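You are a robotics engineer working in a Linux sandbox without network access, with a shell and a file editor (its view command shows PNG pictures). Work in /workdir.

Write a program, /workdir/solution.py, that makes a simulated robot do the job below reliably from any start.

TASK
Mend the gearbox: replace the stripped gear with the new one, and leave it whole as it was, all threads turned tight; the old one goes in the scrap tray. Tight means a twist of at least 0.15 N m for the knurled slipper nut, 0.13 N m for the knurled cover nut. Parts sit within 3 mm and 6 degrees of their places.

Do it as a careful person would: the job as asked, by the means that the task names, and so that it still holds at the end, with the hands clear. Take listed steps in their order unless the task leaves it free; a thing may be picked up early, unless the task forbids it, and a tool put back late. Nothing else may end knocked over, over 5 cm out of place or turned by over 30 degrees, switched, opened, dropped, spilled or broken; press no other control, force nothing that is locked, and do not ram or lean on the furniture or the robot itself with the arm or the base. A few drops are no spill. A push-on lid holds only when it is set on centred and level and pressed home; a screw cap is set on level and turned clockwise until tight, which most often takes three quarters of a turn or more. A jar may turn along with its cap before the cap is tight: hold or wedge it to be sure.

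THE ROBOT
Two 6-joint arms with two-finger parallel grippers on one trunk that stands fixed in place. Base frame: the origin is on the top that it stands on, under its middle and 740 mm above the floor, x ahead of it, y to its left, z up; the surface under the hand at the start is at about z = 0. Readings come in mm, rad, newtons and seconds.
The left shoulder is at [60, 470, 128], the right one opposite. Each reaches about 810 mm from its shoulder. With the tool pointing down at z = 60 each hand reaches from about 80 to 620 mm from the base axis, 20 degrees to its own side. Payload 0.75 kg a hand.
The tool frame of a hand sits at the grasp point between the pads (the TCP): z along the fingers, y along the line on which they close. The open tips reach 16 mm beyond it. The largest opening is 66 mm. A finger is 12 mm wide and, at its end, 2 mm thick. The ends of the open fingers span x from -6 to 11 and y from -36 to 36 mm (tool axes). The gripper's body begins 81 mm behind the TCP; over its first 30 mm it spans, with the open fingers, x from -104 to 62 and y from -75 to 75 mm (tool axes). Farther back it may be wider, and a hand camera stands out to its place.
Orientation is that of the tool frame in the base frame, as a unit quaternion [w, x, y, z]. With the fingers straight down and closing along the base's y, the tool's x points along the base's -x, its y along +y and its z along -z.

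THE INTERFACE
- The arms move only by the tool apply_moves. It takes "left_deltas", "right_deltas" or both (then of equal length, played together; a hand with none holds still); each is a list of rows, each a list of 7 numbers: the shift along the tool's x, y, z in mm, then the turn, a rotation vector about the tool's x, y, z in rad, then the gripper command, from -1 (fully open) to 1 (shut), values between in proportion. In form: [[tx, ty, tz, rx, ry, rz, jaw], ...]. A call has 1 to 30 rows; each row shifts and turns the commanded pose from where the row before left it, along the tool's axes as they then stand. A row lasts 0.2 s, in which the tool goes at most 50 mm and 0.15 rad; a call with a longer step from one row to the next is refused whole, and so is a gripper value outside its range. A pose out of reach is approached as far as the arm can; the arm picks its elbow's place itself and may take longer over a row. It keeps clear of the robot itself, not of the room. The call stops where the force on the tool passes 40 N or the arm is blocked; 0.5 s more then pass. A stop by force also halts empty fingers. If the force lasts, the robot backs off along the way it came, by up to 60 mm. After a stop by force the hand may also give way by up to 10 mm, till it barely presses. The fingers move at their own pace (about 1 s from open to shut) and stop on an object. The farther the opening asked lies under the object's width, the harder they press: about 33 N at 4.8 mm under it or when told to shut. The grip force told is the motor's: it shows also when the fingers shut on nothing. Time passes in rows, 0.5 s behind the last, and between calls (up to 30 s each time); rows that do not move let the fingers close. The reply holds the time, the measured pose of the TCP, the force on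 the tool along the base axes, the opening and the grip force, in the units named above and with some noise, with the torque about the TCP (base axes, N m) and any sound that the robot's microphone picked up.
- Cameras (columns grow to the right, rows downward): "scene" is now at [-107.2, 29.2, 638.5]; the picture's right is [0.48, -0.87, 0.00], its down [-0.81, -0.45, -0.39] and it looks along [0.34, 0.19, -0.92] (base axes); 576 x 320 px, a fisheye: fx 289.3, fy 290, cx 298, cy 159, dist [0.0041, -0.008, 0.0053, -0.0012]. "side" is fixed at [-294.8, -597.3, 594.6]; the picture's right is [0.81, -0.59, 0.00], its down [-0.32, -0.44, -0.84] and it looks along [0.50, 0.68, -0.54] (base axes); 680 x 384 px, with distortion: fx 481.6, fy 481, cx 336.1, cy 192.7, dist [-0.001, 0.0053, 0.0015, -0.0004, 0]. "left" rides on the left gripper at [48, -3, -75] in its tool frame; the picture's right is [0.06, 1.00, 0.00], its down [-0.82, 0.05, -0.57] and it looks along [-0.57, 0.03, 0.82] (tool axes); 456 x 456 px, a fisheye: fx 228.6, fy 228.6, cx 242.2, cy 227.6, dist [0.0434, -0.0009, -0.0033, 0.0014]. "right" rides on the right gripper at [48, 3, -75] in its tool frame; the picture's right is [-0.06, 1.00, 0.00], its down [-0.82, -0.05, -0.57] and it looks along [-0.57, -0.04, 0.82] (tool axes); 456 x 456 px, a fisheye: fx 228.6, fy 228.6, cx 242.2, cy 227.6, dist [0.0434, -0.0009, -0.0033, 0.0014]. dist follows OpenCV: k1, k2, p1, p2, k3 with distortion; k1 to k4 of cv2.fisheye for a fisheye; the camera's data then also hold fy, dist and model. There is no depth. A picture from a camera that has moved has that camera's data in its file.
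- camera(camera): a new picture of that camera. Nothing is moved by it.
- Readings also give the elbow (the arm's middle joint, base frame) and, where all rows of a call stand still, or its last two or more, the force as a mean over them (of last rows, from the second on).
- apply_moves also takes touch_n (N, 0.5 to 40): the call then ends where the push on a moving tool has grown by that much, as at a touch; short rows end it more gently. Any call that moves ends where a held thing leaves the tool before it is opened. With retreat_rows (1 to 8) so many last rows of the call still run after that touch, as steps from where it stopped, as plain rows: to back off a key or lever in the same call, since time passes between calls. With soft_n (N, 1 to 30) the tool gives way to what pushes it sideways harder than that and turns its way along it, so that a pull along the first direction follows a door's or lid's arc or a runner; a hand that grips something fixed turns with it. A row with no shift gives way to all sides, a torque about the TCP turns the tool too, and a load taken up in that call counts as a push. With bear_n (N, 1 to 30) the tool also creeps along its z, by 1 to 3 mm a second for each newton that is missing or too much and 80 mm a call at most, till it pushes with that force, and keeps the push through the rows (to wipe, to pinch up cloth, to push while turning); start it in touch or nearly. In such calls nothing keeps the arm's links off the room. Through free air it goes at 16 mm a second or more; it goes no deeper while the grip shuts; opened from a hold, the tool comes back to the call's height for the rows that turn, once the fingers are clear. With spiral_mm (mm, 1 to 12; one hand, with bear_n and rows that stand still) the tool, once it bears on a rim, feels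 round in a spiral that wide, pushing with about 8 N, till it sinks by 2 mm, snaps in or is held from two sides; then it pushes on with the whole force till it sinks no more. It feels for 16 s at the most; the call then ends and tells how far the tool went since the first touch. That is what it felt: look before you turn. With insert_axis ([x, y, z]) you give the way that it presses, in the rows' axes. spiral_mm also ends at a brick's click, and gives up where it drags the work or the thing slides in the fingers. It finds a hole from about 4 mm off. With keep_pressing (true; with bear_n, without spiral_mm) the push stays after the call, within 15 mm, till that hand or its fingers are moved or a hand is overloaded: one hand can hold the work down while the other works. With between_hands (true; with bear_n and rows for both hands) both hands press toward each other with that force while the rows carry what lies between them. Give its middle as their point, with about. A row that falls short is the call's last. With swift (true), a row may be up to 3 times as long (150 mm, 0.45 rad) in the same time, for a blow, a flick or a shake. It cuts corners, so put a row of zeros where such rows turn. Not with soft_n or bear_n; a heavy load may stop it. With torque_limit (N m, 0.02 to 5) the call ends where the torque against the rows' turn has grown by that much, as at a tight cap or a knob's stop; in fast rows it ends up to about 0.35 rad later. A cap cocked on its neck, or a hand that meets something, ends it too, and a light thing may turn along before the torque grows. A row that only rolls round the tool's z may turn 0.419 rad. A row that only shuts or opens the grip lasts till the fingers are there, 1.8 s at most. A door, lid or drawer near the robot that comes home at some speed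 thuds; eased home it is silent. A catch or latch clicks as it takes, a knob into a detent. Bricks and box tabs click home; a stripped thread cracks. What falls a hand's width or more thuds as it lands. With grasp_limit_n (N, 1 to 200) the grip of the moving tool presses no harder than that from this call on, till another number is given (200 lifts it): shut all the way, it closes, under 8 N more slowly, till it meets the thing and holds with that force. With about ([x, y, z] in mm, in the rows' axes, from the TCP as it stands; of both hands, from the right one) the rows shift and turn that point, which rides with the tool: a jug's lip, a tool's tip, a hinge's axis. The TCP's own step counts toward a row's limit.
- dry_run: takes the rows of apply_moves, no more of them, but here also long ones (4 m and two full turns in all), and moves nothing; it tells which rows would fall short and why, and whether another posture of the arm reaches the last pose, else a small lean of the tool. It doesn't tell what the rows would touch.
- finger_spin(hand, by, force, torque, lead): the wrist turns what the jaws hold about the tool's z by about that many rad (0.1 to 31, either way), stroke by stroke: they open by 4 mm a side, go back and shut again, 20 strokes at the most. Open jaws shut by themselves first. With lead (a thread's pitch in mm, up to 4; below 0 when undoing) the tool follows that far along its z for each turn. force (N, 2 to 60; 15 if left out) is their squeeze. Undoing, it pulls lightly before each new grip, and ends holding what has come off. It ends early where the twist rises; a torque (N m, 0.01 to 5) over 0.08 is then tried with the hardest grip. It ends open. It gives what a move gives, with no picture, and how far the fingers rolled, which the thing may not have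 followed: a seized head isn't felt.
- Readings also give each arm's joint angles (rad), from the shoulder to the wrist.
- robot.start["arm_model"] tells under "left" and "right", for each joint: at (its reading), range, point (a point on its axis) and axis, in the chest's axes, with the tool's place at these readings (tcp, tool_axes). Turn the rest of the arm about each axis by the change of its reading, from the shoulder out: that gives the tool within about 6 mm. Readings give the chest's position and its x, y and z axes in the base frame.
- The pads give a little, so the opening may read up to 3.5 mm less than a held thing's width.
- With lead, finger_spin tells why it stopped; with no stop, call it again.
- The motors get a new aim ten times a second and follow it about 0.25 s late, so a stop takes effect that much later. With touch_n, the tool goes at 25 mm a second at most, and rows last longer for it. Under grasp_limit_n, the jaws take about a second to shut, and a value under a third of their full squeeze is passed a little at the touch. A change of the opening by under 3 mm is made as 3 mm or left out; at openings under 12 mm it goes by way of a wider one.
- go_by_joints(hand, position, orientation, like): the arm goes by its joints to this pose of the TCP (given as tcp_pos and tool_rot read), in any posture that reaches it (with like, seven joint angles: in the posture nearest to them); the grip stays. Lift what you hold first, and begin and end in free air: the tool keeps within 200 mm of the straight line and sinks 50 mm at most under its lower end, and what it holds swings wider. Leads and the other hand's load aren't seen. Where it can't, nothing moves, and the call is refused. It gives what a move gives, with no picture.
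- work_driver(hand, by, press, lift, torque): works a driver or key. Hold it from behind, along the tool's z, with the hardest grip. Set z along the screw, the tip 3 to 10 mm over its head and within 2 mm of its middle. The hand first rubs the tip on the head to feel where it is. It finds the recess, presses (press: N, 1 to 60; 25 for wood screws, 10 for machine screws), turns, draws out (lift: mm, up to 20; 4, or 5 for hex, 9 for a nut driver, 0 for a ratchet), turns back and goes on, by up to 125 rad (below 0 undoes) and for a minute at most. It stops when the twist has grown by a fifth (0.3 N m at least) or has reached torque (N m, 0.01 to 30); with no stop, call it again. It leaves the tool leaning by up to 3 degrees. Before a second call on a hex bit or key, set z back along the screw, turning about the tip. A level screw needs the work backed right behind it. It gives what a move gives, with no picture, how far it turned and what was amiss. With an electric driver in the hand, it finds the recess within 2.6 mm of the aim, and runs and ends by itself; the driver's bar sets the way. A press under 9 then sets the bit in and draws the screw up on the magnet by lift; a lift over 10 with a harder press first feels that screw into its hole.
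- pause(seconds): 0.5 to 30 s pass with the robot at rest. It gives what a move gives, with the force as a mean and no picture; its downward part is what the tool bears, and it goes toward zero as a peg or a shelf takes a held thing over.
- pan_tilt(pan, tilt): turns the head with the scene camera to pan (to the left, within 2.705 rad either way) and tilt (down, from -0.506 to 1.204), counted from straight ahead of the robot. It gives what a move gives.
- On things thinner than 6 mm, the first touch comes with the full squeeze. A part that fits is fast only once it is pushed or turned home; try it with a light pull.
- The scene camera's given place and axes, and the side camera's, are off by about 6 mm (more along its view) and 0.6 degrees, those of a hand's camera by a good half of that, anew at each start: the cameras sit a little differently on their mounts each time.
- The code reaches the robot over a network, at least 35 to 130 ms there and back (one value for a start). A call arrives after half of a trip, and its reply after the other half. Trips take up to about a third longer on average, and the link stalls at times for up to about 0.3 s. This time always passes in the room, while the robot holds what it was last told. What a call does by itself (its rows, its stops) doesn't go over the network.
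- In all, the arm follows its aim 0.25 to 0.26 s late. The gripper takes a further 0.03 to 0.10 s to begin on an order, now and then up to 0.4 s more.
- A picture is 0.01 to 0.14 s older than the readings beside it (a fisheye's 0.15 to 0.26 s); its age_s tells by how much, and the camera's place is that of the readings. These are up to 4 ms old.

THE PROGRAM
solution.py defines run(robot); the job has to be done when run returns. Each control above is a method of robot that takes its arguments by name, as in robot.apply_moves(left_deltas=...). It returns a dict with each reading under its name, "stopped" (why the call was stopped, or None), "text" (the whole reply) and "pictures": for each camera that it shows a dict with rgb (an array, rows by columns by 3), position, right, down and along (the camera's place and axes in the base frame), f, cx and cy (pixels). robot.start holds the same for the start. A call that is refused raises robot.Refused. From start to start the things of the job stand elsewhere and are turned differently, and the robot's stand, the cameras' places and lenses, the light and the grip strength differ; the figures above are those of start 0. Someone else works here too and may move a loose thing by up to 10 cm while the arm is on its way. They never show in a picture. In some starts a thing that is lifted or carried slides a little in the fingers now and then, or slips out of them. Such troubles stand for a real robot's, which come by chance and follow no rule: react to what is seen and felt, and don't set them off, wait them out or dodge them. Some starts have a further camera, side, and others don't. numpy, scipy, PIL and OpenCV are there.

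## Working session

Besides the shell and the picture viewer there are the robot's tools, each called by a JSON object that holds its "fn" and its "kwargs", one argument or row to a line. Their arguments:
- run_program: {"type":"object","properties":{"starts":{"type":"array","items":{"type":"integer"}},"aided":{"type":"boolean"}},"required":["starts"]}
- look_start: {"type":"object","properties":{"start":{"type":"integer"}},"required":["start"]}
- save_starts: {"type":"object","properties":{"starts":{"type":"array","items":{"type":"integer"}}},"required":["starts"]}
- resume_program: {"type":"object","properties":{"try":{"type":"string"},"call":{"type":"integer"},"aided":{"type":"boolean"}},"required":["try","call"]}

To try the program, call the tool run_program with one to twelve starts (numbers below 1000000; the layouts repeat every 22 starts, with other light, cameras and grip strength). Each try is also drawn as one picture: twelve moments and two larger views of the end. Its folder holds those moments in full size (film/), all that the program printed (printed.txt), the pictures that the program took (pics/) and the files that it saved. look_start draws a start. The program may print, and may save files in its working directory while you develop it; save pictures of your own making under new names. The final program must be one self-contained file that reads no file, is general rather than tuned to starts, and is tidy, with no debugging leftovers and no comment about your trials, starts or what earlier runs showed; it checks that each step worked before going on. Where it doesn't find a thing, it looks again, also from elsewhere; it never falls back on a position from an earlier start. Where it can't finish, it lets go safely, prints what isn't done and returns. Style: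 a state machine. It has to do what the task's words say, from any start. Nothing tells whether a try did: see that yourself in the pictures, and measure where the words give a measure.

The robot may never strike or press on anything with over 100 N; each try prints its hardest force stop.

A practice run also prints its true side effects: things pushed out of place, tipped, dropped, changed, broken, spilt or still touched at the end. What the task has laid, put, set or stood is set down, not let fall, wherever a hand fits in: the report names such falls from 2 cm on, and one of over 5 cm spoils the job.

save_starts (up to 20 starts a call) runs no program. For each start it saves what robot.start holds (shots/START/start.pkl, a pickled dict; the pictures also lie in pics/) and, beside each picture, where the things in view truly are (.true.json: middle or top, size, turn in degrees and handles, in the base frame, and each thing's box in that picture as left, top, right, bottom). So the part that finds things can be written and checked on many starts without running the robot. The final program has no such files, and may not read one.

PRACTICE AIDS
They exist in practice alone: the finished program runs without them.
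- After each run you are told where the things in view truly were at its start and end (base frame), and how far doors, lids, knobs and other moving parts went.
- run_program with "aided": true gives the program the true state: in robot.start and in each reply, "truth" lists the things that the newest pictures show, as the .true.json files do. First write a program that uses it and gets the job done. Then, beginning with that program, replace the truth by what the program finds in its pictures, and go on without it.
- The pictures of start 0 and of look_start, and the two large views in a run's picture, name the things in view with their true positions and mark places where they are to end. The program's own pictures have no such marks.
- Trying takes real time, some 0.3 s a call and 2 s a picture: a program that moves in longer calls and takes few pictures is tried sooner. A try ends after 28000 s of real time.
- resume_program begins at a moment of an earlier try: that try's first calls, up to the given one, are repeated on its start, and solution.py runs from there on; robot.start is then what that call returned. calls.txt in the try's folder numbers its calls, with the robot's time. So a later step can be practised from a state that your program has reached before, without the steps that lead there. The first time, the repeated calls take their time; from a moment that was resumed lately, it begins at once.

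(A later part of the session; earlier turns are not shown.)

{"fn": "run_program", "kwargs": {
  "starts": [210,211,212,213,214,215,216,217,218,219,227,231],
  "aided": false
}}

```text
start 210: the program ran to its end; ended at 1380 s after 730 calls; force stops 0; side effects: none; picture: runs/045_start210/film.png
truly, at the start (base frame, mm): gearbox case middle [194.0, -41.0, 65.0], turned -98.0 degrees; new gear middle [122.0, 297.0, 12.0], turned -90.0 degrees; clutch cover middle [191.0, -63.0, 102.0], turned -98.0 degrees; knurled cover nut middle [185.0, -100.0, 105.0], turned -98.0 degrees; scrap tray top [158.0, -236.0, 4.0], turned -83.0 degrees; sensor plug middle [234.0, 485.0, 6.0], turned 90.0 degrees; sensor lead middle [338.0, 506.0, 3.0]; sensor plug middle [234.0, 527.0, 6.0], turned 90.0 degrees; blue phase plug middle [232.0, 571.0, 6.0], turned 90.0 degrees; blue phase lead middle [338.0, 593.0, 3.0]; blue phase plug middle [232.0, 613.0, 6.0], turned 90.0 degrees; scrap tray middle [158.0, -236.0, 14.0], turned -83.0 degrees; leaflet middle [380.0, -19.0, 133.0], turned -91.0 degrees; ribbed board middle [122.0, 249.0, 7.0], turned -90.0 degrees; motor test rig middle [320.0, 820.0, 27.0], turned -90.0 degrees
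truly, at the end (base frame, mm): gearbox case middle [193.0, -46.0, 65.0], turned -98.0 degrees; new gear middle [192.0, -49.0, 80.0], turned -163.0 degrees; slipper spring middle [193.0, -49.0, 107.0], turned -104.0 degrees; spring collar middle [193.0, -49.0, 117.0], turned -104.0 degrees; clutch cover middle [190.0, -68.0, 102.0], turned -98.0 degrees; knurled cover nut middle [185.0, -104.0, 105.0], turned 162.0 degrees; stripped gear middle [157.0, -235.0, 10.0], turned -35.0 degrees; scrap tray top [156.0, -231.0, 4.0], turned -83.0 degrees; sensor plug middle [234.0, 485.0, 6.0], turned 90.0 degrees; sensor lead middle [338.0, 506.0, 3.0]; sensor plug middle [234.0, 527.0, 6.0], turned 90.0 degrees; blue phase plug middle [232.0, 571.0, 6.0], turned 90.0 degrees; scrap tray middle [156.0, -231.0, 14.0], turned -83.0 degrees; blue phase lead middle [338.0, 593.0, 3.0]; ribbed board middle [124.0, 249.0, 7.0], turned -90.0 degrees; blue phase plug middle [232.0, 613.0, 6.0], turned 90.0 degrees
take off (cover): it is held fast
take off (cover): it is held fast
The gear is replaced, both nuts are tight and the old gear lies in the scrap tray.

start 211: the program ran to its end; ended at 2125 s after 1281 calls; force stops 0; side effects: none; picture: runs/045_start211/film.png
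truly, at the start (base frame, mm): gearbox case middle [427.0, -59.0, 65.0], turned 117.0 degrees; new gear middle [411.0, -364.0, 12.0], turned 95.0 degrees; clutch cover middle [417.0, -39.0, 102.0], turned 117.0 degrees; knurled cover nut middle [401.0, -6.0, 105.0], turned 117.0 degrees; scrap tray top [436.0, 178.0, 4.0], turned 120.0 degrees; leaflet middle [176.0, -67.0, 133.0], turned 94.0 degrees; scrap tray middle [436.0, 178.0, 14.0], turned 120.0 degrees; ribbed board middle [406.0, -316.0, 7.0], turned 95.0 degrees
truly, at the end (base frame, mm): gearbox case middle [425.0, -59.0, 65.0], turned 119.0 degrees; new gear middle [423.0, -57.0, 80.0], turned 151.0 degrees; clutch cover middle [415.0, -40.0, 102.0], turned 119.0 degrees; knurled cover nut middle [397.0, -7.0, 105.0], turned 98.0 degrees; stripped gear middle [432.0, 179.0, 10.0], turned 37.0 degrees; scrap tray top [436.0, 179.0, 4.0], turned 120.0 degrees; ribbed board middle [406.0, -316.0, 7.0], turned 95.0 degrees; sensor plug middle [265.0, -585.0, 6.0], turned -90.0 degrees; sensor plug middle [265.0, -627.0, 6.0], turned -90.0 degrees; scrap tray middle [436.0, 179.0, 14.0], turned 120.0 degrees; sensor lead middle [161.0, -606.0, 3.0]; blue phase plug middle [268.0, -671.0, 6.0], turned -90.0 degrees; leaflet middle [176.0, -67.0, 133.0], turned 94.0 degrees; blue phase plug middle [268.0, -713.0, 6.0], turned -90.0 degrees; blue phase lead middle [162.0, -692.0, 3.0]
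The gear is replaced, both nuts are tight and the old gear lies in the scrap tray.

start 212: the program ran to its end; ended at 1375 s after 716 calls; force stops 0; side effects: none; picture: runs/045_start212/film.png
truly, at the start (base frame, mm): gearbox case middle [183.0, 59.0, 65.0], turned -55.0 degrees; new gear middle [144.0, 320.0, 12.0], turned -82.0 degrees; clutch cover middle [195.0, 40.0, 102.0], turned -55.0 degrees; knurled cover nut middle [216.0, 10.0, 105.0], turned -55.0 degrees; scrap tray top [201.0, -241.0, 4.0], turned -85.0 degrees; leaflet middle [417.0, 81.0, 133.0], turned -83.0 degrees; ribbed board middle [151.0, 273.0, 7.0], turned -82.0 degrees; scrap tray middle [201.0, -241.0, 14.0], turned -85.0 degrees; sensor plug middle [284.0, 535.0, 6.0], turned 90.0 degrees
truly, at the end (base frame, mm): gearbox case middle [182.0, 58.0, 65.0], turned -56.0 degrees; new gear middle [184.0, 56.0, 80.0], turned -78.0 degrees; clutch cover middle [195.0, 41.0, 102.0], turned -55.0 degrees; knurled cover nut middle [216.0, 10.0, 105.0], turned -162.0 degrees; stripped gear middle [200.0, -240.0, 10.0], turned -17.0 degrees; scrap tray top [200.0, -236.0, 4.0], turned -85.0 degrees; sensor plug middle [284.0, 535.0, 6.0], turned 90.0 degrees; scrap tray middle [200.0, -236.0, 14.0], turned -85.0 degrees; ribbed board middle [152.0, 273.0, 7.0], turned -82.0 degrees; sensor plug middle [284.0, 577.0, 6.0], turned 90.0 degrees; sensor lead middle [388.0, 556.0, 3.0]; blue phase plug middle [282.0, 621.0, 6.0], turned 90.0 degrees; leaflet middle [417.0, 81.0, 133.0], turned -83.0 degrees; blue phase plug middle [282.0, 663.0, 6.0], turned 90.0 degrees; blue phase lead middle [388.0, 643.0, 3.0]
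put on (cover nut): it sits askew in the fingers
The gear is replaced, both nuts are tight and the old gear lies in the scrap tray.

start 213: the program ran to its end; ended at 1519 s after 843 calls; force stops 0; side effects: none; picture: runs/045_start213/film.png
truly, at the start (base frame, mm): gearbox case middle [175.0, 32.0, 65.0], turned -100.0 degrees; new gear middle [123.0, 293.0, 12.0], turned -89.0 degrees; clutch cover middle [171.0, 11.0, 102.0], turned -100.0 degrees; knurled cover nut middle [165.0, -26.0, 105.0], turned -100.0 degrees; scrap tray top [181.0, -259.0, 4.0], turned -87.0 degrees; leaflet middle [375.0, -36.0, 133.0], turned -83.0 degrees; scrap tray middle [181.0, -259.0, 14.0], turned -87.0 degrees; ribbed board middle [124.0, 245.0, 7.0], turned -89.0 degrees
truly, at the end (base frame, mm): gearbox case middle [175.0, 32.0, 65.0], turned -100.0 degrees; new gear middle [174.0, 30.0, 80.0], turned -105.0 degrees; clutch cover middle [172.0, 10.0, 102.0], turned -101.0 degrees; knurled cover nut middle [165.0, -26.0, 105.0], turned -25.0 degrees; stripped gear middle [178.0, -256.0, 10.0], turned -43.0 degrees; scrap tray top [180.0, -253.0, 4.0], turned -87.0 degrees; sensor plug middle [234.0, 485.0, 6.0], turned 90.0 degrees; sensor lead middle [338.0, 506.0, 3.0]; sensor plug middle [234.0, 527.0, 6.0], turned 90.0 degrees; scrap tray middle [180.0, -253.0, 14.0], turned -87.0 degrees; blue phase plug middle [232.0, 571.0, 6.0], turned 90.0 degrees; blue phase lead middle [338.0, 593.0, 3.0]; ribbed board middle [122.0, 246.0, 7.0], turned -88.0 degrees; blue phase plug middle [232.0, 613.0, 6.0], turned 90.0 degrees; leaflet middle [375.0, -36.0, 133.0], turned -83.0 degrees
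The gear is replaced, both nuts are tight and the old gear lies in the scrap tray.

start 214: the program ran to its end; ended at 1488 s after 829 calls; force stops 0; side effects: none; picture: runs/045_start214/film.png
truly, at the start (base frame, mm): gearbox case middle [162.0, 63.0, 65.0], turned -68.0 degrees; new gear middle [179.0, 323.0, 12.0], turned -89.0 degrees; clutch cover middle [170.0, 42.0, 102.0], turned -68.0 degrees; knurled cover nut middle [184.0, 8.0, 105.0], turned -68.0 degrees; scrap tray top [141.0, -206.0, 4.0], turned -103.0 degrees; leaflet middle [423.0, 18.0, 133.0], turned -91.0 degrees; ribbed board middle [180.0, 275.0, 7.0], turned -89.0 degrees; scrap tray middle [141.0, -206.0, 14.0], turned -103.0 degrees
truly, at the end (base frame, mm): gearbox case middle [162.0, 63.0, 65.0], turned -68.0 degrees; new gear middle [162.0, 60.0, 80.0], turned -75.0 degrees; clutch cover middle [170.0, 41.0, 102.0], turned -68.0 degrees; knurled cover nut middle [184.0, 8.0, 105.0], turned -148.0 degrees; stripped gear middle [141.0, -205.0, 10.0], turned -44.0 degrees; scrap tray top [141.0, -201.0, 4.0], turned -103.0 degrees; sensor plug middle [285.0, 535.0, 6.0], turned 90.0 degrees; ribbed board middle [179.0, 275.0, 7.0], turned -88.0 degrees; sensor plug middle [285.0, 577.0, 6.0], turned 90.0 degrees; sensor lead middle [388.0, 556.0, 3.0]; blue phase plug middle [282.0, 621.0, 6.0], turned 90.0 degrees; scrap tray middle [141.0, -201.0, 14.0], turned -103.0 degrees; blue phase plug middle [282.0, 663.0, 6.0], turned 90.0 degrees; blue phase lead middle [388.0, 642.0, 3.0]; leaflet middle [423.0, 18.0, 133.0], turned -91.0 degrees
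The gear is replaced, both nuts are tight and the old gear lies in the scrap tray.

start 215: the program ran to its end; ended at 1171 s after 601 calls; force stops 0; side effects: slipper spur is still touched; picture: runs/045_start215/film.png
truly, at the start (base frame, mm): gearbox case middle [146.0, 46.0, 65.0], turned -64.0 degrees; new gear middle [164.0, 317.0, 12.0], turned -92.0 degrees; clutch cover middle [156.0, 27.0, 102.0], turned -64.0 degrees; knurled cover nut middle [172.0, -7.0, 105.0], turned -64.0 degrees; scrap tray top [142.0, -224.0, 4.0], turned -112.0 degrees; leaflet middle [351.0, 111.0, 133.0], turned -91.0 degrees; ribbed board middle [162.0, 270.0, 7.0], turned -92.0 degrees; scrap tray middle [142.0, -224.0, 14.0], turned -112.0 degrees; sensor plug middle [284.0, 535.0, 6.0], turned 90.0 degrees
truly, at the end (base frame, mm): gearbox case middle [146.0, 45.0, 65.0], turned -64.0 degrees; new gear middle [293.0, 387.0, 255.0], turned -42.0 degrees; friction disc middle [228.0, -276.0, 13.0], turned 3.0 degrees; pressure plate middle [228.0, -276.0, 6.0], turned -28.0 degrees; slipper spring middle [132.0, -97.0, 7.0], turned -41.0 degrees; spring collar middle [242.0, -223.0, 4.0], turned -99.0 degrees; clutch cover middle [270.0, -148.0, 36.0], turned 165.0 degrees; knurled slipper nut middle [191.0, 141.0, 6.0], turned 81.0 degrees; knurled cover nut middle [176.0, -96.0, 7.0], turned -77.0 degrees; stripped gear middle [142.0, -221.0, 10.0], turned -64.0 degrees; scrap tray top [143.0, -219.0, 4.0], turned -112.0 degrees; sensor plug middle [284.0, 535.0, 6.0], turned 90.0 degrees; ribbed board middle [162.0, 270.0, 7.0], turned -92.0 degrees; sensor plug middle [284.0, 577.0, 6.0], turned 90.0 degrees; sensor lead middle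 [388.0, 556.0, 3.0]; leaflet middle [351.0, 111.0, 133.0], turned -91.0 degrees
take off (cover): stopped in row 15 (right hand): the held thing left the tool; the commanded pose is now the measured one
unscrew (slipper nut): stopped in row 6 (right hand): the held thing left the tool; the commanded pose is now the measured one
put on (new gear): it does not go on
set down (new gear): there is no room for it
set down (new gear): there is no room for it
set down (new gear): there is no room for it
set down (new gear): there is no room for it
set down (new gear): there is no room for it
there is no room for it
Not done: the cover nut is not tight.
Not done: the cover is not in place.
Not done: the slipper nut is not tight.
Not done: the collar is not in place.
Not done: the spring is not in place.
Not done: the pressure plate is not in place.
Not done: the friction disc is not in place.
Not done: the new gear is not in place.

start 216: the program ran to its end; ended at 1672 s after 905 calls; force stops 0; side effects: none; picture: runs/045_start216/film.png
truly, at the start (base frame, mm): gearbox case middle [168.0, 18.0, 65.0], turned -63.0 degrees; new gear middle [182.0, 316.0, 12.0], turned -87.0 degrees; clutch cover middle [178.0, -1.0, 102.0], turned -63.0 degrees; knurled cover nut middle [195.0, -34.0, 105.0], turned -63.0 degrees; scrap tray top [165.0, -236.0, 4.0], turned -101.0 degrees; leaflet middle [419.0, 81.0, 133.0], turned -92.0 degrees; scrap tray middle [165.0, -236.0, 14.0], turned -101.0 degrees; ribbed board middle [184.0, 268.0, 7.0], turned -87.0 degrees
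truly, at the end (base frame, mm): gearbox case middle [164.0, 19.0, 65.0], turned -65.0 degrees; new gear middle [165.0, 16.0, 80.0], turned -40.0 degrees; clutch cover middle [173.0, -2.0, 102.0], turned -66.0 degrees; knurled cover nut middle [188.0, -35.0, 105.0], turned -137.0 degrees; stripped gear middle [163.0, -234.0, 10.0], turned -25.0 degrees; scrap tray top [165.0, -230.0, 4.0], turned -101.0 degrees; sensor plug middle [285.0, 535.0, 6.0], turned 90.0 degrees; ribbed board middle [184.0, 268.0, 7.0], turned -87.0 degrees; sensor plug middle [285.0, 577.0, 6.0], turned 90.0 degrees; scrap tray middle [165.0, -230.0, 14.0], turned -101.0 degrees; sensor lead middle [388.0, 556.0, 3.0]; blue phase plug middle [282.0, 621.0, 6.0], turned 90.0 degrees; leaflet middle [419.0, 81.0, 133.0], turned -92.0 degrees; blue phase lead middle [388.0, 642.0, 3.0]; blue phase plug middle [282.0, 663.0, 6.0], turned 90.0 degrees
put on (friction disc): it sits askew in the fingers
put on (collar): it sits askew in the fingers
The gear is replaced, both nuts are tight and the old gear lies in the scrap tray.

start 217: the program ran to its end; ended at 1639 s after 861 calls; force stops 0; side effects: none; picture: runs/045_start217/film.png
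truly, at the start (base frame, mm): gearbox case middle [191.0, 9.0, 65.0], turned -123.0 degrees; new gear middle [181.0, 304.0, 12.0], turned -88.0 degrees; clutch cover middle [179.0, -10.0, 102.0], turned -123.0 degrees; knurled cover nut middle [159.0, -41.0, 105.0], turned -123.0 degrees; scrap tray top [145.0, -249.0, 4.0], turned -106.0 degrees; leaflet middle [429.0, 42.0, 133.0], turned -92.0 degrees; scrap tray middle [145.0, -249.0, 14.0], turned -106.0 degrees; ribbed board middle [183.0, 256.0, 7.0], turned -88.0 degrees
truly, at the end (base frame, mm): gearbox case middle [190.0, 9.0, 65.0], turned -123.0 degrees; new gear middle [188.0, 7.0, 80.0], turned -159.0 degrees; clutch cover middle [178.0, -10.0, 102.0], turned -123.0 degrees; knurled cover nut middle [158.0, -40.0, 105.0], turned -63.0 degrees; stripped gear middle [145.0, -246.0, 10.0], turned -49.0 degrees; scrap tray top [145.0, -243.0, 4.0], turned -106.0 degrees; sensor plug middle [285.0, 535.0, 6.0], turned 90.0 degrees; ribbed board middle [184.0, 256.0, 7.0], turned -88.0 degrees; sensor plug middle [285.0, 577.0, 6.0], turned 90.0 degrees; sensor lead middle [388.0, 556.0, 3.0]; scrap tray middle [145.0, -243.0, 14.0], turned -106.0 degrees; blue phase plug middle [282.0, 621.0, 6.0], turned 90.0 degrees; blue phase plug middle [282.0, 663.0, 6.0], turned 90.0 degrees; blue phase lead middle [388.0, 642.0, 3.0]; leaflet middle [429.0, 42.0, 133.0], turned -92.0 degrees
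The gear is replaced, both nuts are tight and the old gear lies in the scrap tray.

start 218: the program ran to its end; ended at 1643 s after 861 calls; force stops 0; side effects: none; picture: runs/045_start218/film.png
truly, at the start (base frame, mm): gearbox case middle [161.0, 21.0, 65.0], turned -53.0 degrees; new gear middle [130.0, 305.0, 12.0], turned -83.0 degrees; clutch cover middle [174.0, 4.0, 102.0], turned -53.0 degrees; knurled cover nut middle [197.0, -26.0, 105.0], turned -53.0 degrees; scrap tray top [135.0, -202.0, 4.0], turned -73.0 degrees; leaflet middle [432.0, 57.0, 133.0], turned -73.0 degrees; scrap tray middle [135.0, -202.0, 14.0], turned -73.0 degrees; ribbed board middle [136.0, 257.0, 7.0], turned -83.0 degrees
truly, at the end (base frame, mm): gearbox case middle [159.0, 21.0, 65.0], turned -54.0 degrees; new gear middle [160.0, 19.0, 80.0], turned -7.0 degrees; clutch cover middle [172.0, 4.0, 102.0], turned -54.0 degrees; knurled cover nut middle [193.0, -27.0, 105.0], turned 160.0 degrees; stripped gear middle [135.0, -200.0, 10.0], turned -1.0 degrees; scrap tray top [133.0, -197.0, 4.0], turned -73.0 degrees; sensor plug middle [284.0, 535.0, 6.0], turned 90.0 degrees; sensor plug middle [284.0, 577.0, 6.0], turned 90.0 degrees; sensor lead middle [388.0, 556.0, 3.0]; ribbed board middle [136.0, 257.0, 7.0], turned -83.0 degrees; blue phase plug middle [282.0, 621.0, 6.0], turned 90.0 degrees; scrap tray middle [133.0, -197.0, 14.0], turned -73.0 degrees; blue phase plug middle [282.0, 663.0, 6.0], turned 90.0 degrees; blue phase lead middle [388.0, 643.0, 3.0]; leaflet middle [432.0, 57.0, 133.0], turned -73.0 degrees
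The gear is replaced, both nuts are tight and the old gear lies in the scrap tray.

start 219: the program ran to its end; ended at 1444 s after 795 calls; force stops 0; side effects: none; picture: runs/045_start219/film.png
truly, at the start (base frame, mm): gearbox case middle [206.0, 8.0, 65.0], turned -52.0 degrees; new gear middle [174.0, 315.0, 12.0], turned -87.0 degrees; clutch cover middle [219.0, -9.0, 102.0], turned -52.0 degrees; knurled cover nut middle [242.0, -38.0, 105.0], turned -52.0 degrees; scrap tray top [156.0, -211.0, 4.0], turned -112.0 degrees; leaflet middle [431.0, 18.0, 133.0], turned -88.0 degrees; scrap tray middle [156.0, -211.0, 14.0], turned -112.0 degrees; ribbed board middle [177.0, 267.0, 7.0], turned -87.0 degrees
truly, at the end (base frame, mm): gearbox case middle [206.0, 9.0, 65.0], turned -52.0 degrees; new gear middle [208.0, 6.0, 80.0], turned -83.0 degrees; clutch cover middle [220.0, -8.0, 102.0], turned -51.0 degrees; knurled cover nut middle [242.0, -38.0, 105.0], turned 180.0 degrees; stripped gear middle [154.0, -209.0, 10.0], turned -20.0 degrees; scrap tray top [157.0, -205.0, 4.0], turned -112.0 degrees; sensor plug middle [284.0, 535.0, 6.0], turned 90.0 degrees; ribbed board middle [177.0, 268.0, 7.0], turned -87.0 degrees; sensor plug middle [284.0, 577.0, 6.0], turned 90.0 degrees; sensor lead middle [388.0, 556.0, 3.0]; scrap tray middle [157.0, -205.0, 14.0], turned -112.0 degrees; blue phase plug middle [282.0, 621.0, 6.0], turned 90.0 degrees; blue phase plug middle [282.0, 663.0, 6.0], turned 90.0 degrees; blue phase lead middle [388.0, 643.0, 3.0]; leaflet middle [431.0, 18.0, 133.0], turned -88.0 degrees
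take off (stripped gear): stopped in row 17 (right hand): the held thing left the tool; the commanded pose is now the measured one
The gear is replaced, both nuts are tight and the old gear lies in the scrap tray.

start 227: the program ran to its end; ended at 2113 s after 1141 calls; force stops 0; side effects: none; picture: runs/045_start227/film.png
truly, at the start (base frame, mm): gearbox case middle [396.0, -58.0, 65.0], turned 116.0 degrees; new gear middle [380.0, -391.0, 12.0], turned 93.0 degrees; clutch cover middle [386.0, -38.0, 102.0], turned 116.0 degrees; knurled cover nut middle [370.0, -5.0, 105.0], turned 116.0 degrees; scrap tray top [354.0, 211.0, 4.0], turned 101.0 degrees; leaflet middle [177.0, -159.0, 133.0], turned 86.0 degrees; ribbed board middle [377.0, -343.0, 7.0], turned 93.0 degrees; scrap tray middle [354.0, 211.0, 14.0], turned 101.0 degrees
truly, at the end (base frame, mm): gearbox case middle [396.0, -58.0, 65.0], turned 117.0 degrees; new gear middle [394.0, -55.0, 80.0], turned 179.0 degrees; clutch cover middle [387.0, -38.0, 102.0], turned 119.0 degrees; knurled cover nut middle [370.0, -5.0, 105.0], turned 119.0 degrees; stripped gear middle [349.0, 211.0, 10.0], turned 3.0 degrees; scrap tray top [353.0, 207.0, 4.0], turned 101.0 degrees; ribbed board middle [378.0, -343.0, 7.0], turned 94.0 degrees; leaflet middle [177.0, -159.0, 133.0], turned 86.0 degrees; scrap tray middle [353.0, 207.0, 14.0], turned 101.0 degrees; sensor plug middle [265.0, -585.0, 6.0], turned -90.0 degrees; sensor plug middle [265.0, -627.0, 6.0], turned -90.0 degrees; sensor lead middle [162.0, -606.0, 3.0]; blue phase plug middle [268.0, -671.0, 6.0], turned -90.0 degrees; blue phase plug middle [268.0, -713.0, 6.0], turned -90.0 degrees; blue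 phase lead middle [162.0, -692.0, 3.0]
pick up (spring): it is not where it was
The gear is replaced, both nuts are tight and the old gear lies in the scrap tray.

start 231: the program ran to its end; ended at 1757 s after 969 calls; force stops 0; side effects: none; picture: runs/045_start231/film.png
truly, at the start (base frame, mm): gearbox case middle [383.0, -10.0, 65.0], turned 72.0 degrees; new gear middle [395.0, -380.0, 12.0], turned 86.0 degrees; clutch cover middle [390.0, 11.0, 102.0], turned 72.0 degrees; knurled cover nut middle [402.0, 46.0, 105.0], turned 72.0 degrees; scrap tray top [420.0, 199.0, 4.0], turned 74.0 degrees; leaflet middle [174.0, -138.0, 133.0], turned 89.0 degrees; scrap tray middle [420.0, 199.0, 14.0], turned 74.0 degrees; ribbed board middle [398.0, -332.0, 7.0], turned 86.0 degrees
truly, at the end (base frame, mm): gearbox case middle [382.0, -9.0, 65.0], turned 73.0 degrees; new gear middle [383.0, -6.0, 80.0], turned 159.0 degrees; clutch cover middle [388.0, 13.0, 102.0], turned 72.0 degrees; knurled cover nut middle [400.0, 47.0, 105.0], turned -12.0 degrees; stripped gear middle [418.0, 196.0, 10.0], turned 84.0 degrees; scrap tray top [419.0, 195.0, 4.0], turned 74.0 degrees; ribbed board middle [398.0, -331.0, 7.0], turned 86.0 degrees; sensor plug middle [265.0, -585.0, 6.0], turned -90.0 degrees; leaflet middle [174.0, -138.0, 133.0], turned 89.0 degrees; scrap tray middle [419.0, 195.0, 14.0], turned 74.0 degrees; sensor plug middle [265.0, -627.0, 6.0], turned -90.0 degrees; sensor lead middle [161.0, -606.0, 3.0]; blue phase plug middle [268.0, -671.0, 6.0], turned -90.0 degrees; blue phase plug middle [268.0, -713.0, 6.0], turned -90.0 degrees; blue phase lead middle [162.0, -692.0, 3.0]
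The gear is replaced, both nuts are tight and the old gear lies in the scrap tray.
```

```bash
cd /workdir/dev; sed -n 1,254p src/60_plan.py; ls /workdir/runs/045_start215 /workdir/runs/045_start215/pics | tail -22; tail -42 /workdir/runs/045_start215/calls.txt | cut -c1-170
```

```text
# ---------------------------------------------------------------- planning

# The yaw of a grip counts from the gearbox's. From there the hand can turn a nut clockwise by the span.
Grip = namedtuple('Grip', 'arm yaw lean span', defaults=[0.0])
LEANS = np.array([0, 3, -3, 6, -6, 9, -9, 12, -12, 15, -15, 19, -19, 24, -24, 29, -29, 35, -35]) * DEG
YAWS = np.array(sorted(range(-165, 181, 15), key=abs)) * DEG
MOST_ROLL = 2.75
TRAVEL_HEIGHT = 155.0
LINK_RADIUS = 16.0
MAST = [Prism(circle(55, 16, count=12), 0, 60), Prism(circle(32, 0, count=12), 0, 330)]
ARM_FOOT = [Prism(circle(116, count=16), 0, 45)]
NEAREST_SPOT = 215.0    # from a shoulder; any nearer, the arm is too stiff to feel the table
SLABS = {'gearbox': [Prism(rectangle(175, 101, x=-3), 0, 10)], 'board': [Prism(rectangle(181, 121), 0, 14)],
         'tray': [Prism(rectangle(150, 110), 0, 28)]}
TRAY_WALLS = ([Prism(rectangle(3, 110, x=x), 0, 28) for x in (-73.5, 73.5)]
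              + [Prism(rectangle(150, 3, y=y), 0, 28) for y in (-53.5, 53.5)])
HAND_BODY = np.vstack([np.mgrid[-107:60:10j, -75:75:9j, -97:-127:2j].reshape(3, -1).T,
                       np.mgrid[25:65:3j, -22:22:3j, -76:-76:1j].reshape(3, -1).T])


def hand_points(gap):
    """Points on the outside of the hand, from the fingertips."""
    fingers = [(x, side * (gap / 2 + 2 + 0.44 * up), -up) for up in (0, 6, 12, 20, 28, 36, 50, 65, 80)
               for x in (4.85 + 0.2 * up, 0, -4.85 - 0.36 * up) for side in (1, -1)]
    return np.vstack([fingers, HAND_BODY])


def outline_points(part):
    return np.vstack([np.c_[prism.points, np.full(len(prism.points), z)]
                      for prism in part.model[:2] for z in (prism.foot, prism.top)])


def distances(points, things):
    """How far each point is from the nearest of the things, each a model and its pose."""
    return np.min([prism.distance(place.inv()(points)) for model, place in things for prism in model], 0)


def clearance(points, things):
    return distances(points, things).min()


class Bench:
    """Where the things stand, and which grips, ways and free spots that leaves."""

    def __init__(self, arms, parts):
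        self.arms, self.parts, self.places = arms, parts, {}
        self.shunned = []       # spots where something was in the way

    def mount(self, part, z=None):
        """The part's pose on its shaft or stud, with its foot at a height or where it now is."""
        return self.places['gearbox'] * Pose((part.x, 0, part.seat + part.rise if z is None else z))

    def in_tray(self, pose):
        return np.all(np.abs(self.places['tray'].inv()(pose.p)) < (50, 30, 12))

    def taken(self, point):
        """Whether the gearbox's case or one of the loose parts is at the point."""
        return (clearance(np.array([point]), [(CASE[-2:], self.places['gearbox'])]) < 0
                or any(part.where == 'loose' and length(part.pose.p - point) < 10 for part in self.parts))

    def shuns(self, point):
        return any(length(spot.p - point) < 65 for spot in self.shunned)

    def mounted(self, but=None):
        return [(part.model, self.mount(part)) for part in self.parts if part.where == 'mounted' and part is not but]

    def gearbox_model(self):
        """The gearbox with the large parts that are now on it."""
        cover = self.parts[1]
        return THINGS['gearbox'] if cover.where == 'mounted' else CASE + FITTINGS

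    def tall(self):
        return [(LEAFLET, self.places['leaflet']), (MAST, Pose())]

    def things(self, but=None, on=None):
        """All that stands on the table, but one part and the thing that it lies on."""
        things = [(model, self.places[name]) for name, model in SLABS.items() if name != on]
        things += [(TRAY_WALLS, self.places['tray'])]
        things += [(part.model, part.pose) for part in self.parts if part.where == 'loose' and part is not but]
        things += [(ARM_FOOT, Pose.upright(*arm.shoulder[:2])) for arm in self.arms]
        return things + [(CASE[1:] + FITTINGS, self.places['gearbox'])] + self.mounted(but) + self.tall()

    def support(self, point):
        """The name and the height of what a part lies on at a point."""
        for name, z in (('tray', TRAY_FLOOR), ('board', BOARD_TOP), ('gearbox', 12.0)):
            if clearance(np.array([[*point[:2], 1]]), [(SLABS[name], self.places[name])]) < 0:
                return name, z
        return 'table', 0.0

    def links_clear(self, arm, path, room):
        """Whether the arm's links keep off the leaflet along a path of joint readings."""
        return clearance(np.vstack([arm.links(q) for q in path]), self.tall()[:1]) > room

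    def suits(self, arm, pose, gap, things, room, spare=6.0):
        """Whether the hand gets to the pose with room to spare."""
        if arm.spare(pose) < spare or abs(arm.roll(pose)) > MOST_ROLL:
            return False
        points = pose(hand_points(gap))
        if clearance(points, things) < room or clearance(points, self.tall()) < 15:
            return False
        q = arm.solve(pose)
        return q is not None and self.links_clear(arm, [q], LINK_RADIUS + 10)

    def route(self, arm, target, height, part=None):
        """Joint readings that lead to the target: up to the height at least, across and down.

        The hand crosses on a line; where the wrist cannot follow that, the arm swings by its joints.
        """
        points = hand_points(arm.gap)
        if part is not None:
            points = np.vstack([points, part.held(outline_points(part))])

        def room(path, things):
            return clearance(np.vstack([arm.pose_at(q)(points) for q in path]), things)
        for swings, z, detour in product((False, True), (height, 200, 250, 295), (False, True)):
            z = max(z, height)
            stops = [arm.at_height(max(z, arm.pose.p[2] - 60)), arm.at_height(max(z, target.p[2]), target)]
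            if detour:
                between = (stops[0].p + stops[1].p) / 2 - 60 * self.places['leaflet'].R[:, 1]
                stops.insert(1, Pose(between, grip_axes(arm.bearing(between) + arm.roll(target))))
            with suppress(Trouble):
                path = arm.track(arm.line(stops[:1], 30), arm.q)
                if swings:
                    across = arm.swing(stops[1:], path[-1])
                else:
                    across = arm.track(arm.line(stops[1:], 30, stops[0]), path[-1])
                path += across + arm.track(arm.line([target], 30, stops[-1]), across[-1])
                if (room(path, self.tall()) > 8 and self.links_clear(arm, path, LINK_RADIUS + 2)
                        and (not swings or room(across, self.things()) > 8)):
                    return path
        raise Trouble(f'the {arm.side} hand has no free way to {np.round(target.p)}')

    def beside(self, part):
        """What the fingers have to keep off when they are on the part in the gearbox."""
        if part.x:
            return [([self.parts[1].model[1]], self.mount(self.parts[1], self.parts[1].seat))]
        return [(FITTINGS[1:], self.places['gearbox'])]

    def viewpoint(self, arm, point, z, yaw=0.0, lean=0.0):
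        """A pose of the hand at a height, as nearly over the point as is safe."""
        axes, shifts = grip_axes(arm.bearing(point) + yaw, lean), np.mgrid[-240:241:12, -240:241:12].reshape(2, -1).T
        for shift in sorted(shifts, key=length):
            pose = Pose([*(point[:2] + shift), z], axes)
            if self.suits(arm, pose, WIDEST, self.things(), 30, 20):
                return pose
        raise Trouble(f'the {arm.side} hand cannot look at {np.round(point)}')

    def stroke(self, part, arm, lean):
        """The grip at the counterclockwise end of the longest span through which the hand can turn a nut."""
        best, run = Grip(arm, 0, lean), 0
        for yaw in arm.bearing(self.mount(part).p) + np.arange(0.05 - MOST_ROLL, MOST_ROLL, 0.1):
            pose = part.grasp(self.mount(part, part.seat), yaw, lean)
            fits = (arm.spare(pose.shifted(UP * (part.clear - part.seat))) > 0
                    and self.suits(arm, pose, part.opening, self.beside(part), 1.5))
            run = run + 1 if fits else 0
            if 0.1 * (run - 1) > best.span:
                best = Grip(arm, yaw - self.places['gearbox'].yaw, lean, 0.1 * (run - 1))
        return best

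    def strokes(self, part, working):
        """Grips that turn the nut, the best first: a long span and little lean."""
        def cost(grip):
            return 0.13 * abs(grip.lean) / DEG + 0.4 * (grip.arm is not working) + max(0, 3.5 - grip.span)
        found = []
        for lean in LEANS:
            found += [grip for grip in (self.stroke(part, arm, lean) for arm in self.arms) if grip.span > 0.65]
            found.sort(key=cost)
            while found and cost(found[0]) <= 0.13 * abs(lean) / DEG:
                yield found.pop(0)
        yield from found

    def mount_grips(self, part, working):
        """Grips that lift the part off the gearbox or set it on, the best first."""
        box, options = self.places['gearbox'], []
        for arm, lean, yaw in product(self.arms, LEANS, YAWS):
            poses = [part.grasp(self.mount(part, z), box.yaw + yaw, lean) for z in (part.seat, part.clear)]
            spare = min(arm.spare(pose) for pose in poses)
            if spare > 6 and (part.round or abs(np.cos(yaw)) < 0.72):
                cost = abs(lean) / DEG + 2.5 * (arm is not working) + 0.2 * max(0, 16 - spare)
                cost += 1.5 * (1 - np.cos(yaw)) if part.round else 10 * np.cos(yaw) ** 2
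                cost += 3 * max(0, abs(arm.roll(poses[0])) - 2)
                options.append((cost, Grip(arm, yaw, lean), poses))
        for _, grip, poses in sorted(options, key=lambda option: option[0]):
            if all(self.suits(grip.arm, pose, part.opening, self.beside(part), 3) for pose in poses):
                yield grip

    def table_yaw(self, part, at, grip, rooms=(14, 6, 2), spare=6.0):
        """The hand's yaw at which the grip takes the part where it stands, with the most room; or None."""
        arm, things = grip.arm, self.things(part, self.support(at.p)[0])
        yaws = arm.bearing(at.p) + YAWS[:-1] if part.round else [at.yaw + grip.yaw]
        for room, yaw in product(rooms, yaws):
            pose = part.grasp(at, yaw, grip.lean)
            if (arm.spare(pose.shifted(UP * (part.clear - at.p[2]))) > spare
                    and self.suits(arm, pose, part.opening, things, room, spare)):
                return yaw
        return None

    def grips(self, part, at, working):
        """Grips on the part where it stands at a pose, or in the gearbox without one; the best first."""
        if at is None:
            return (self.strokes if part.thread else self.mount_grips)(part, working)
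        arms = sorted(self.arms, key=lambda arm: arm is not working)
        options = (Grip(arm, yaw, lean) for lean, arm, yaw in product(LEANS, arms, YAWS[:1] if part.round else YAWS))
        return (grip for grip in options if self.table_yaw(part, at, grip) is not None)

    def free_spot(self, part, grips):
        """The nearest pose on the table where the part is clear of all else and in reach of the grips, or None.

        The thin disc goes on the pressure plate's hub if it can: there the fingers get well down over its rim.
        """
        plate, disc = self.parts[5:7]
        if part is disc and plate.where == 'loose':
            hub = plate.pose.shifted(UP * PLATE_HUB)
            if all(self.table_yaw(part, hub, grip, [6]) is not None for grip in grips) and not self.shuns(hub.p):
                return hub
        box, things, outline = self.places['gearbox'], self.things(part), outline_points(part)
        spots = np.mgrid[110:521:14, -364:365:14, 0:1].reshape(3, -1).T
        leaflet = self.places['leaflet'].inv()(spots)
        spots = spots[(leaflet[:, 1] < -100) | (np.abs(leaflet[:, 0]) > 230) & (leaflet[:, 1] < 40)]
        spots = spots[distances(spots + UP, things) > 20 + min(part.radius, 33)]
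        spots = [spot for spot in spots if not self.shuns(spot)
                 and all(length((spot - arm.shoulder)[:2]) > NEAREST_SPOT for arm in self.arms)]
        for spot in sorted(spots, key=lambda spot: length(spot - box.p) + 0.3 * length(spot - grips[0].arm.shoulder)):
            for yaw in [0] if part.round else box.yaw + np.array([0, 1, -1, 2, -2, 3, -3, 4]) * 45 * DEG:
                at = Pose.upright(*spot, yaw)
                if (clearance(at(outline), things) > 20
                        and all(self.table_yaw(part, at, grip, [10], 15) is not None for grip in grips)):
                    return at
        return None

    def in_the_tray(self):
        return self.places['tray'].shifted(UP * TRAY_FLOOR)

    def plan(self, part, goal, working):
        """The grip that takes the part toward its goal and, if it has to stop on the table, the one that goes on."""
        source = part.pose if part.where == 'loose' else None
        target = self.in_the_tray() if goal == 'tray' else None
        if goal == 'table':
            pairs = ((grip, grip) for grip in self.grips(part, source, working))
        else:
            first, second = (source, target) if source is None else (target, source)
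            for grip in self.grips(part, first, working):
                if self.table_yaw(part, second, grip) is not None:
                    return grip, None
            pairs = product(*(islice(self.grips(part, at, working), 8) for at in (source, target)))
        tried = set()
        for pair in pairs:
            kind = tuple((grip.arm, grip.lean, part.round or grip.yaw) for grip in pair)
            if kind not in tried and self.free_spot(part, pair):
                return pair
            tried.add(kind)
        raise Trouble('no hand can take it there')
562_right.json
562_right.png
566_right.json
566_right.png
568_right.json
568_right.png
572_right.json
572_right.png
574_right.json
574_right.png
581_right.json
581_right.png
585_left.json
585_left.png
587_left.json
587_left.png
593_left.json
593_left.png
595_left.json
595_left.png
597_left.json
597_left.png
560 1101.5 s apply_moves
561 1103.3 s apply_moves
562 1105.1 s apply_moves
563 1106.9 s apply_moves
564 1108.7 s apply_moves
565 1110.5 s apply_moves
566 1112.3 s apply_moves
567 1114.1 s apply_moves
568 1115.9 s apply_moves
569 1117.7 s apply_moves
570 1119.5 s apply_moves
571 1121.3 s apply_moves
572 1123.1 s apply_moves
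573 1124.9 s apply_moves
574 1126.7 s apply_moves
575 1128.5 s apply_moves
576 1129.9 s apply_moves
577 1131.3 s apply_moves
578 1133.1 s apply_moves
579 1134.9 s apply_moves
580 1136.4 s apply_moves
581 1137.8 s apply_moves
582 1139.6 s apply_moves
583 1141.4 s apply_moves
584 1142.8 s apply_moves
585 1144.8 s apply_moves
586 1146.6 s apply_moves
587 1148.4 s apply_moves
588 1149.8 s apply_moves
589 1150.6 s apply_moves
590 1154.2 s apply_moves
591 1155.2 s apply_moves
592 1156.6 s apply_moves
593 1157.5 s apply_moves
594 1158.9 s apply_moves
595 1159.9 s apply_moves
596 1161.3 s apply_moves
597 1162.3 s apply_moves
598 1163.7 s apply_moves
599 1164.7 s apply_moves
600 1166.1 s apply_moves
601 1170.7 s apply_moves
```

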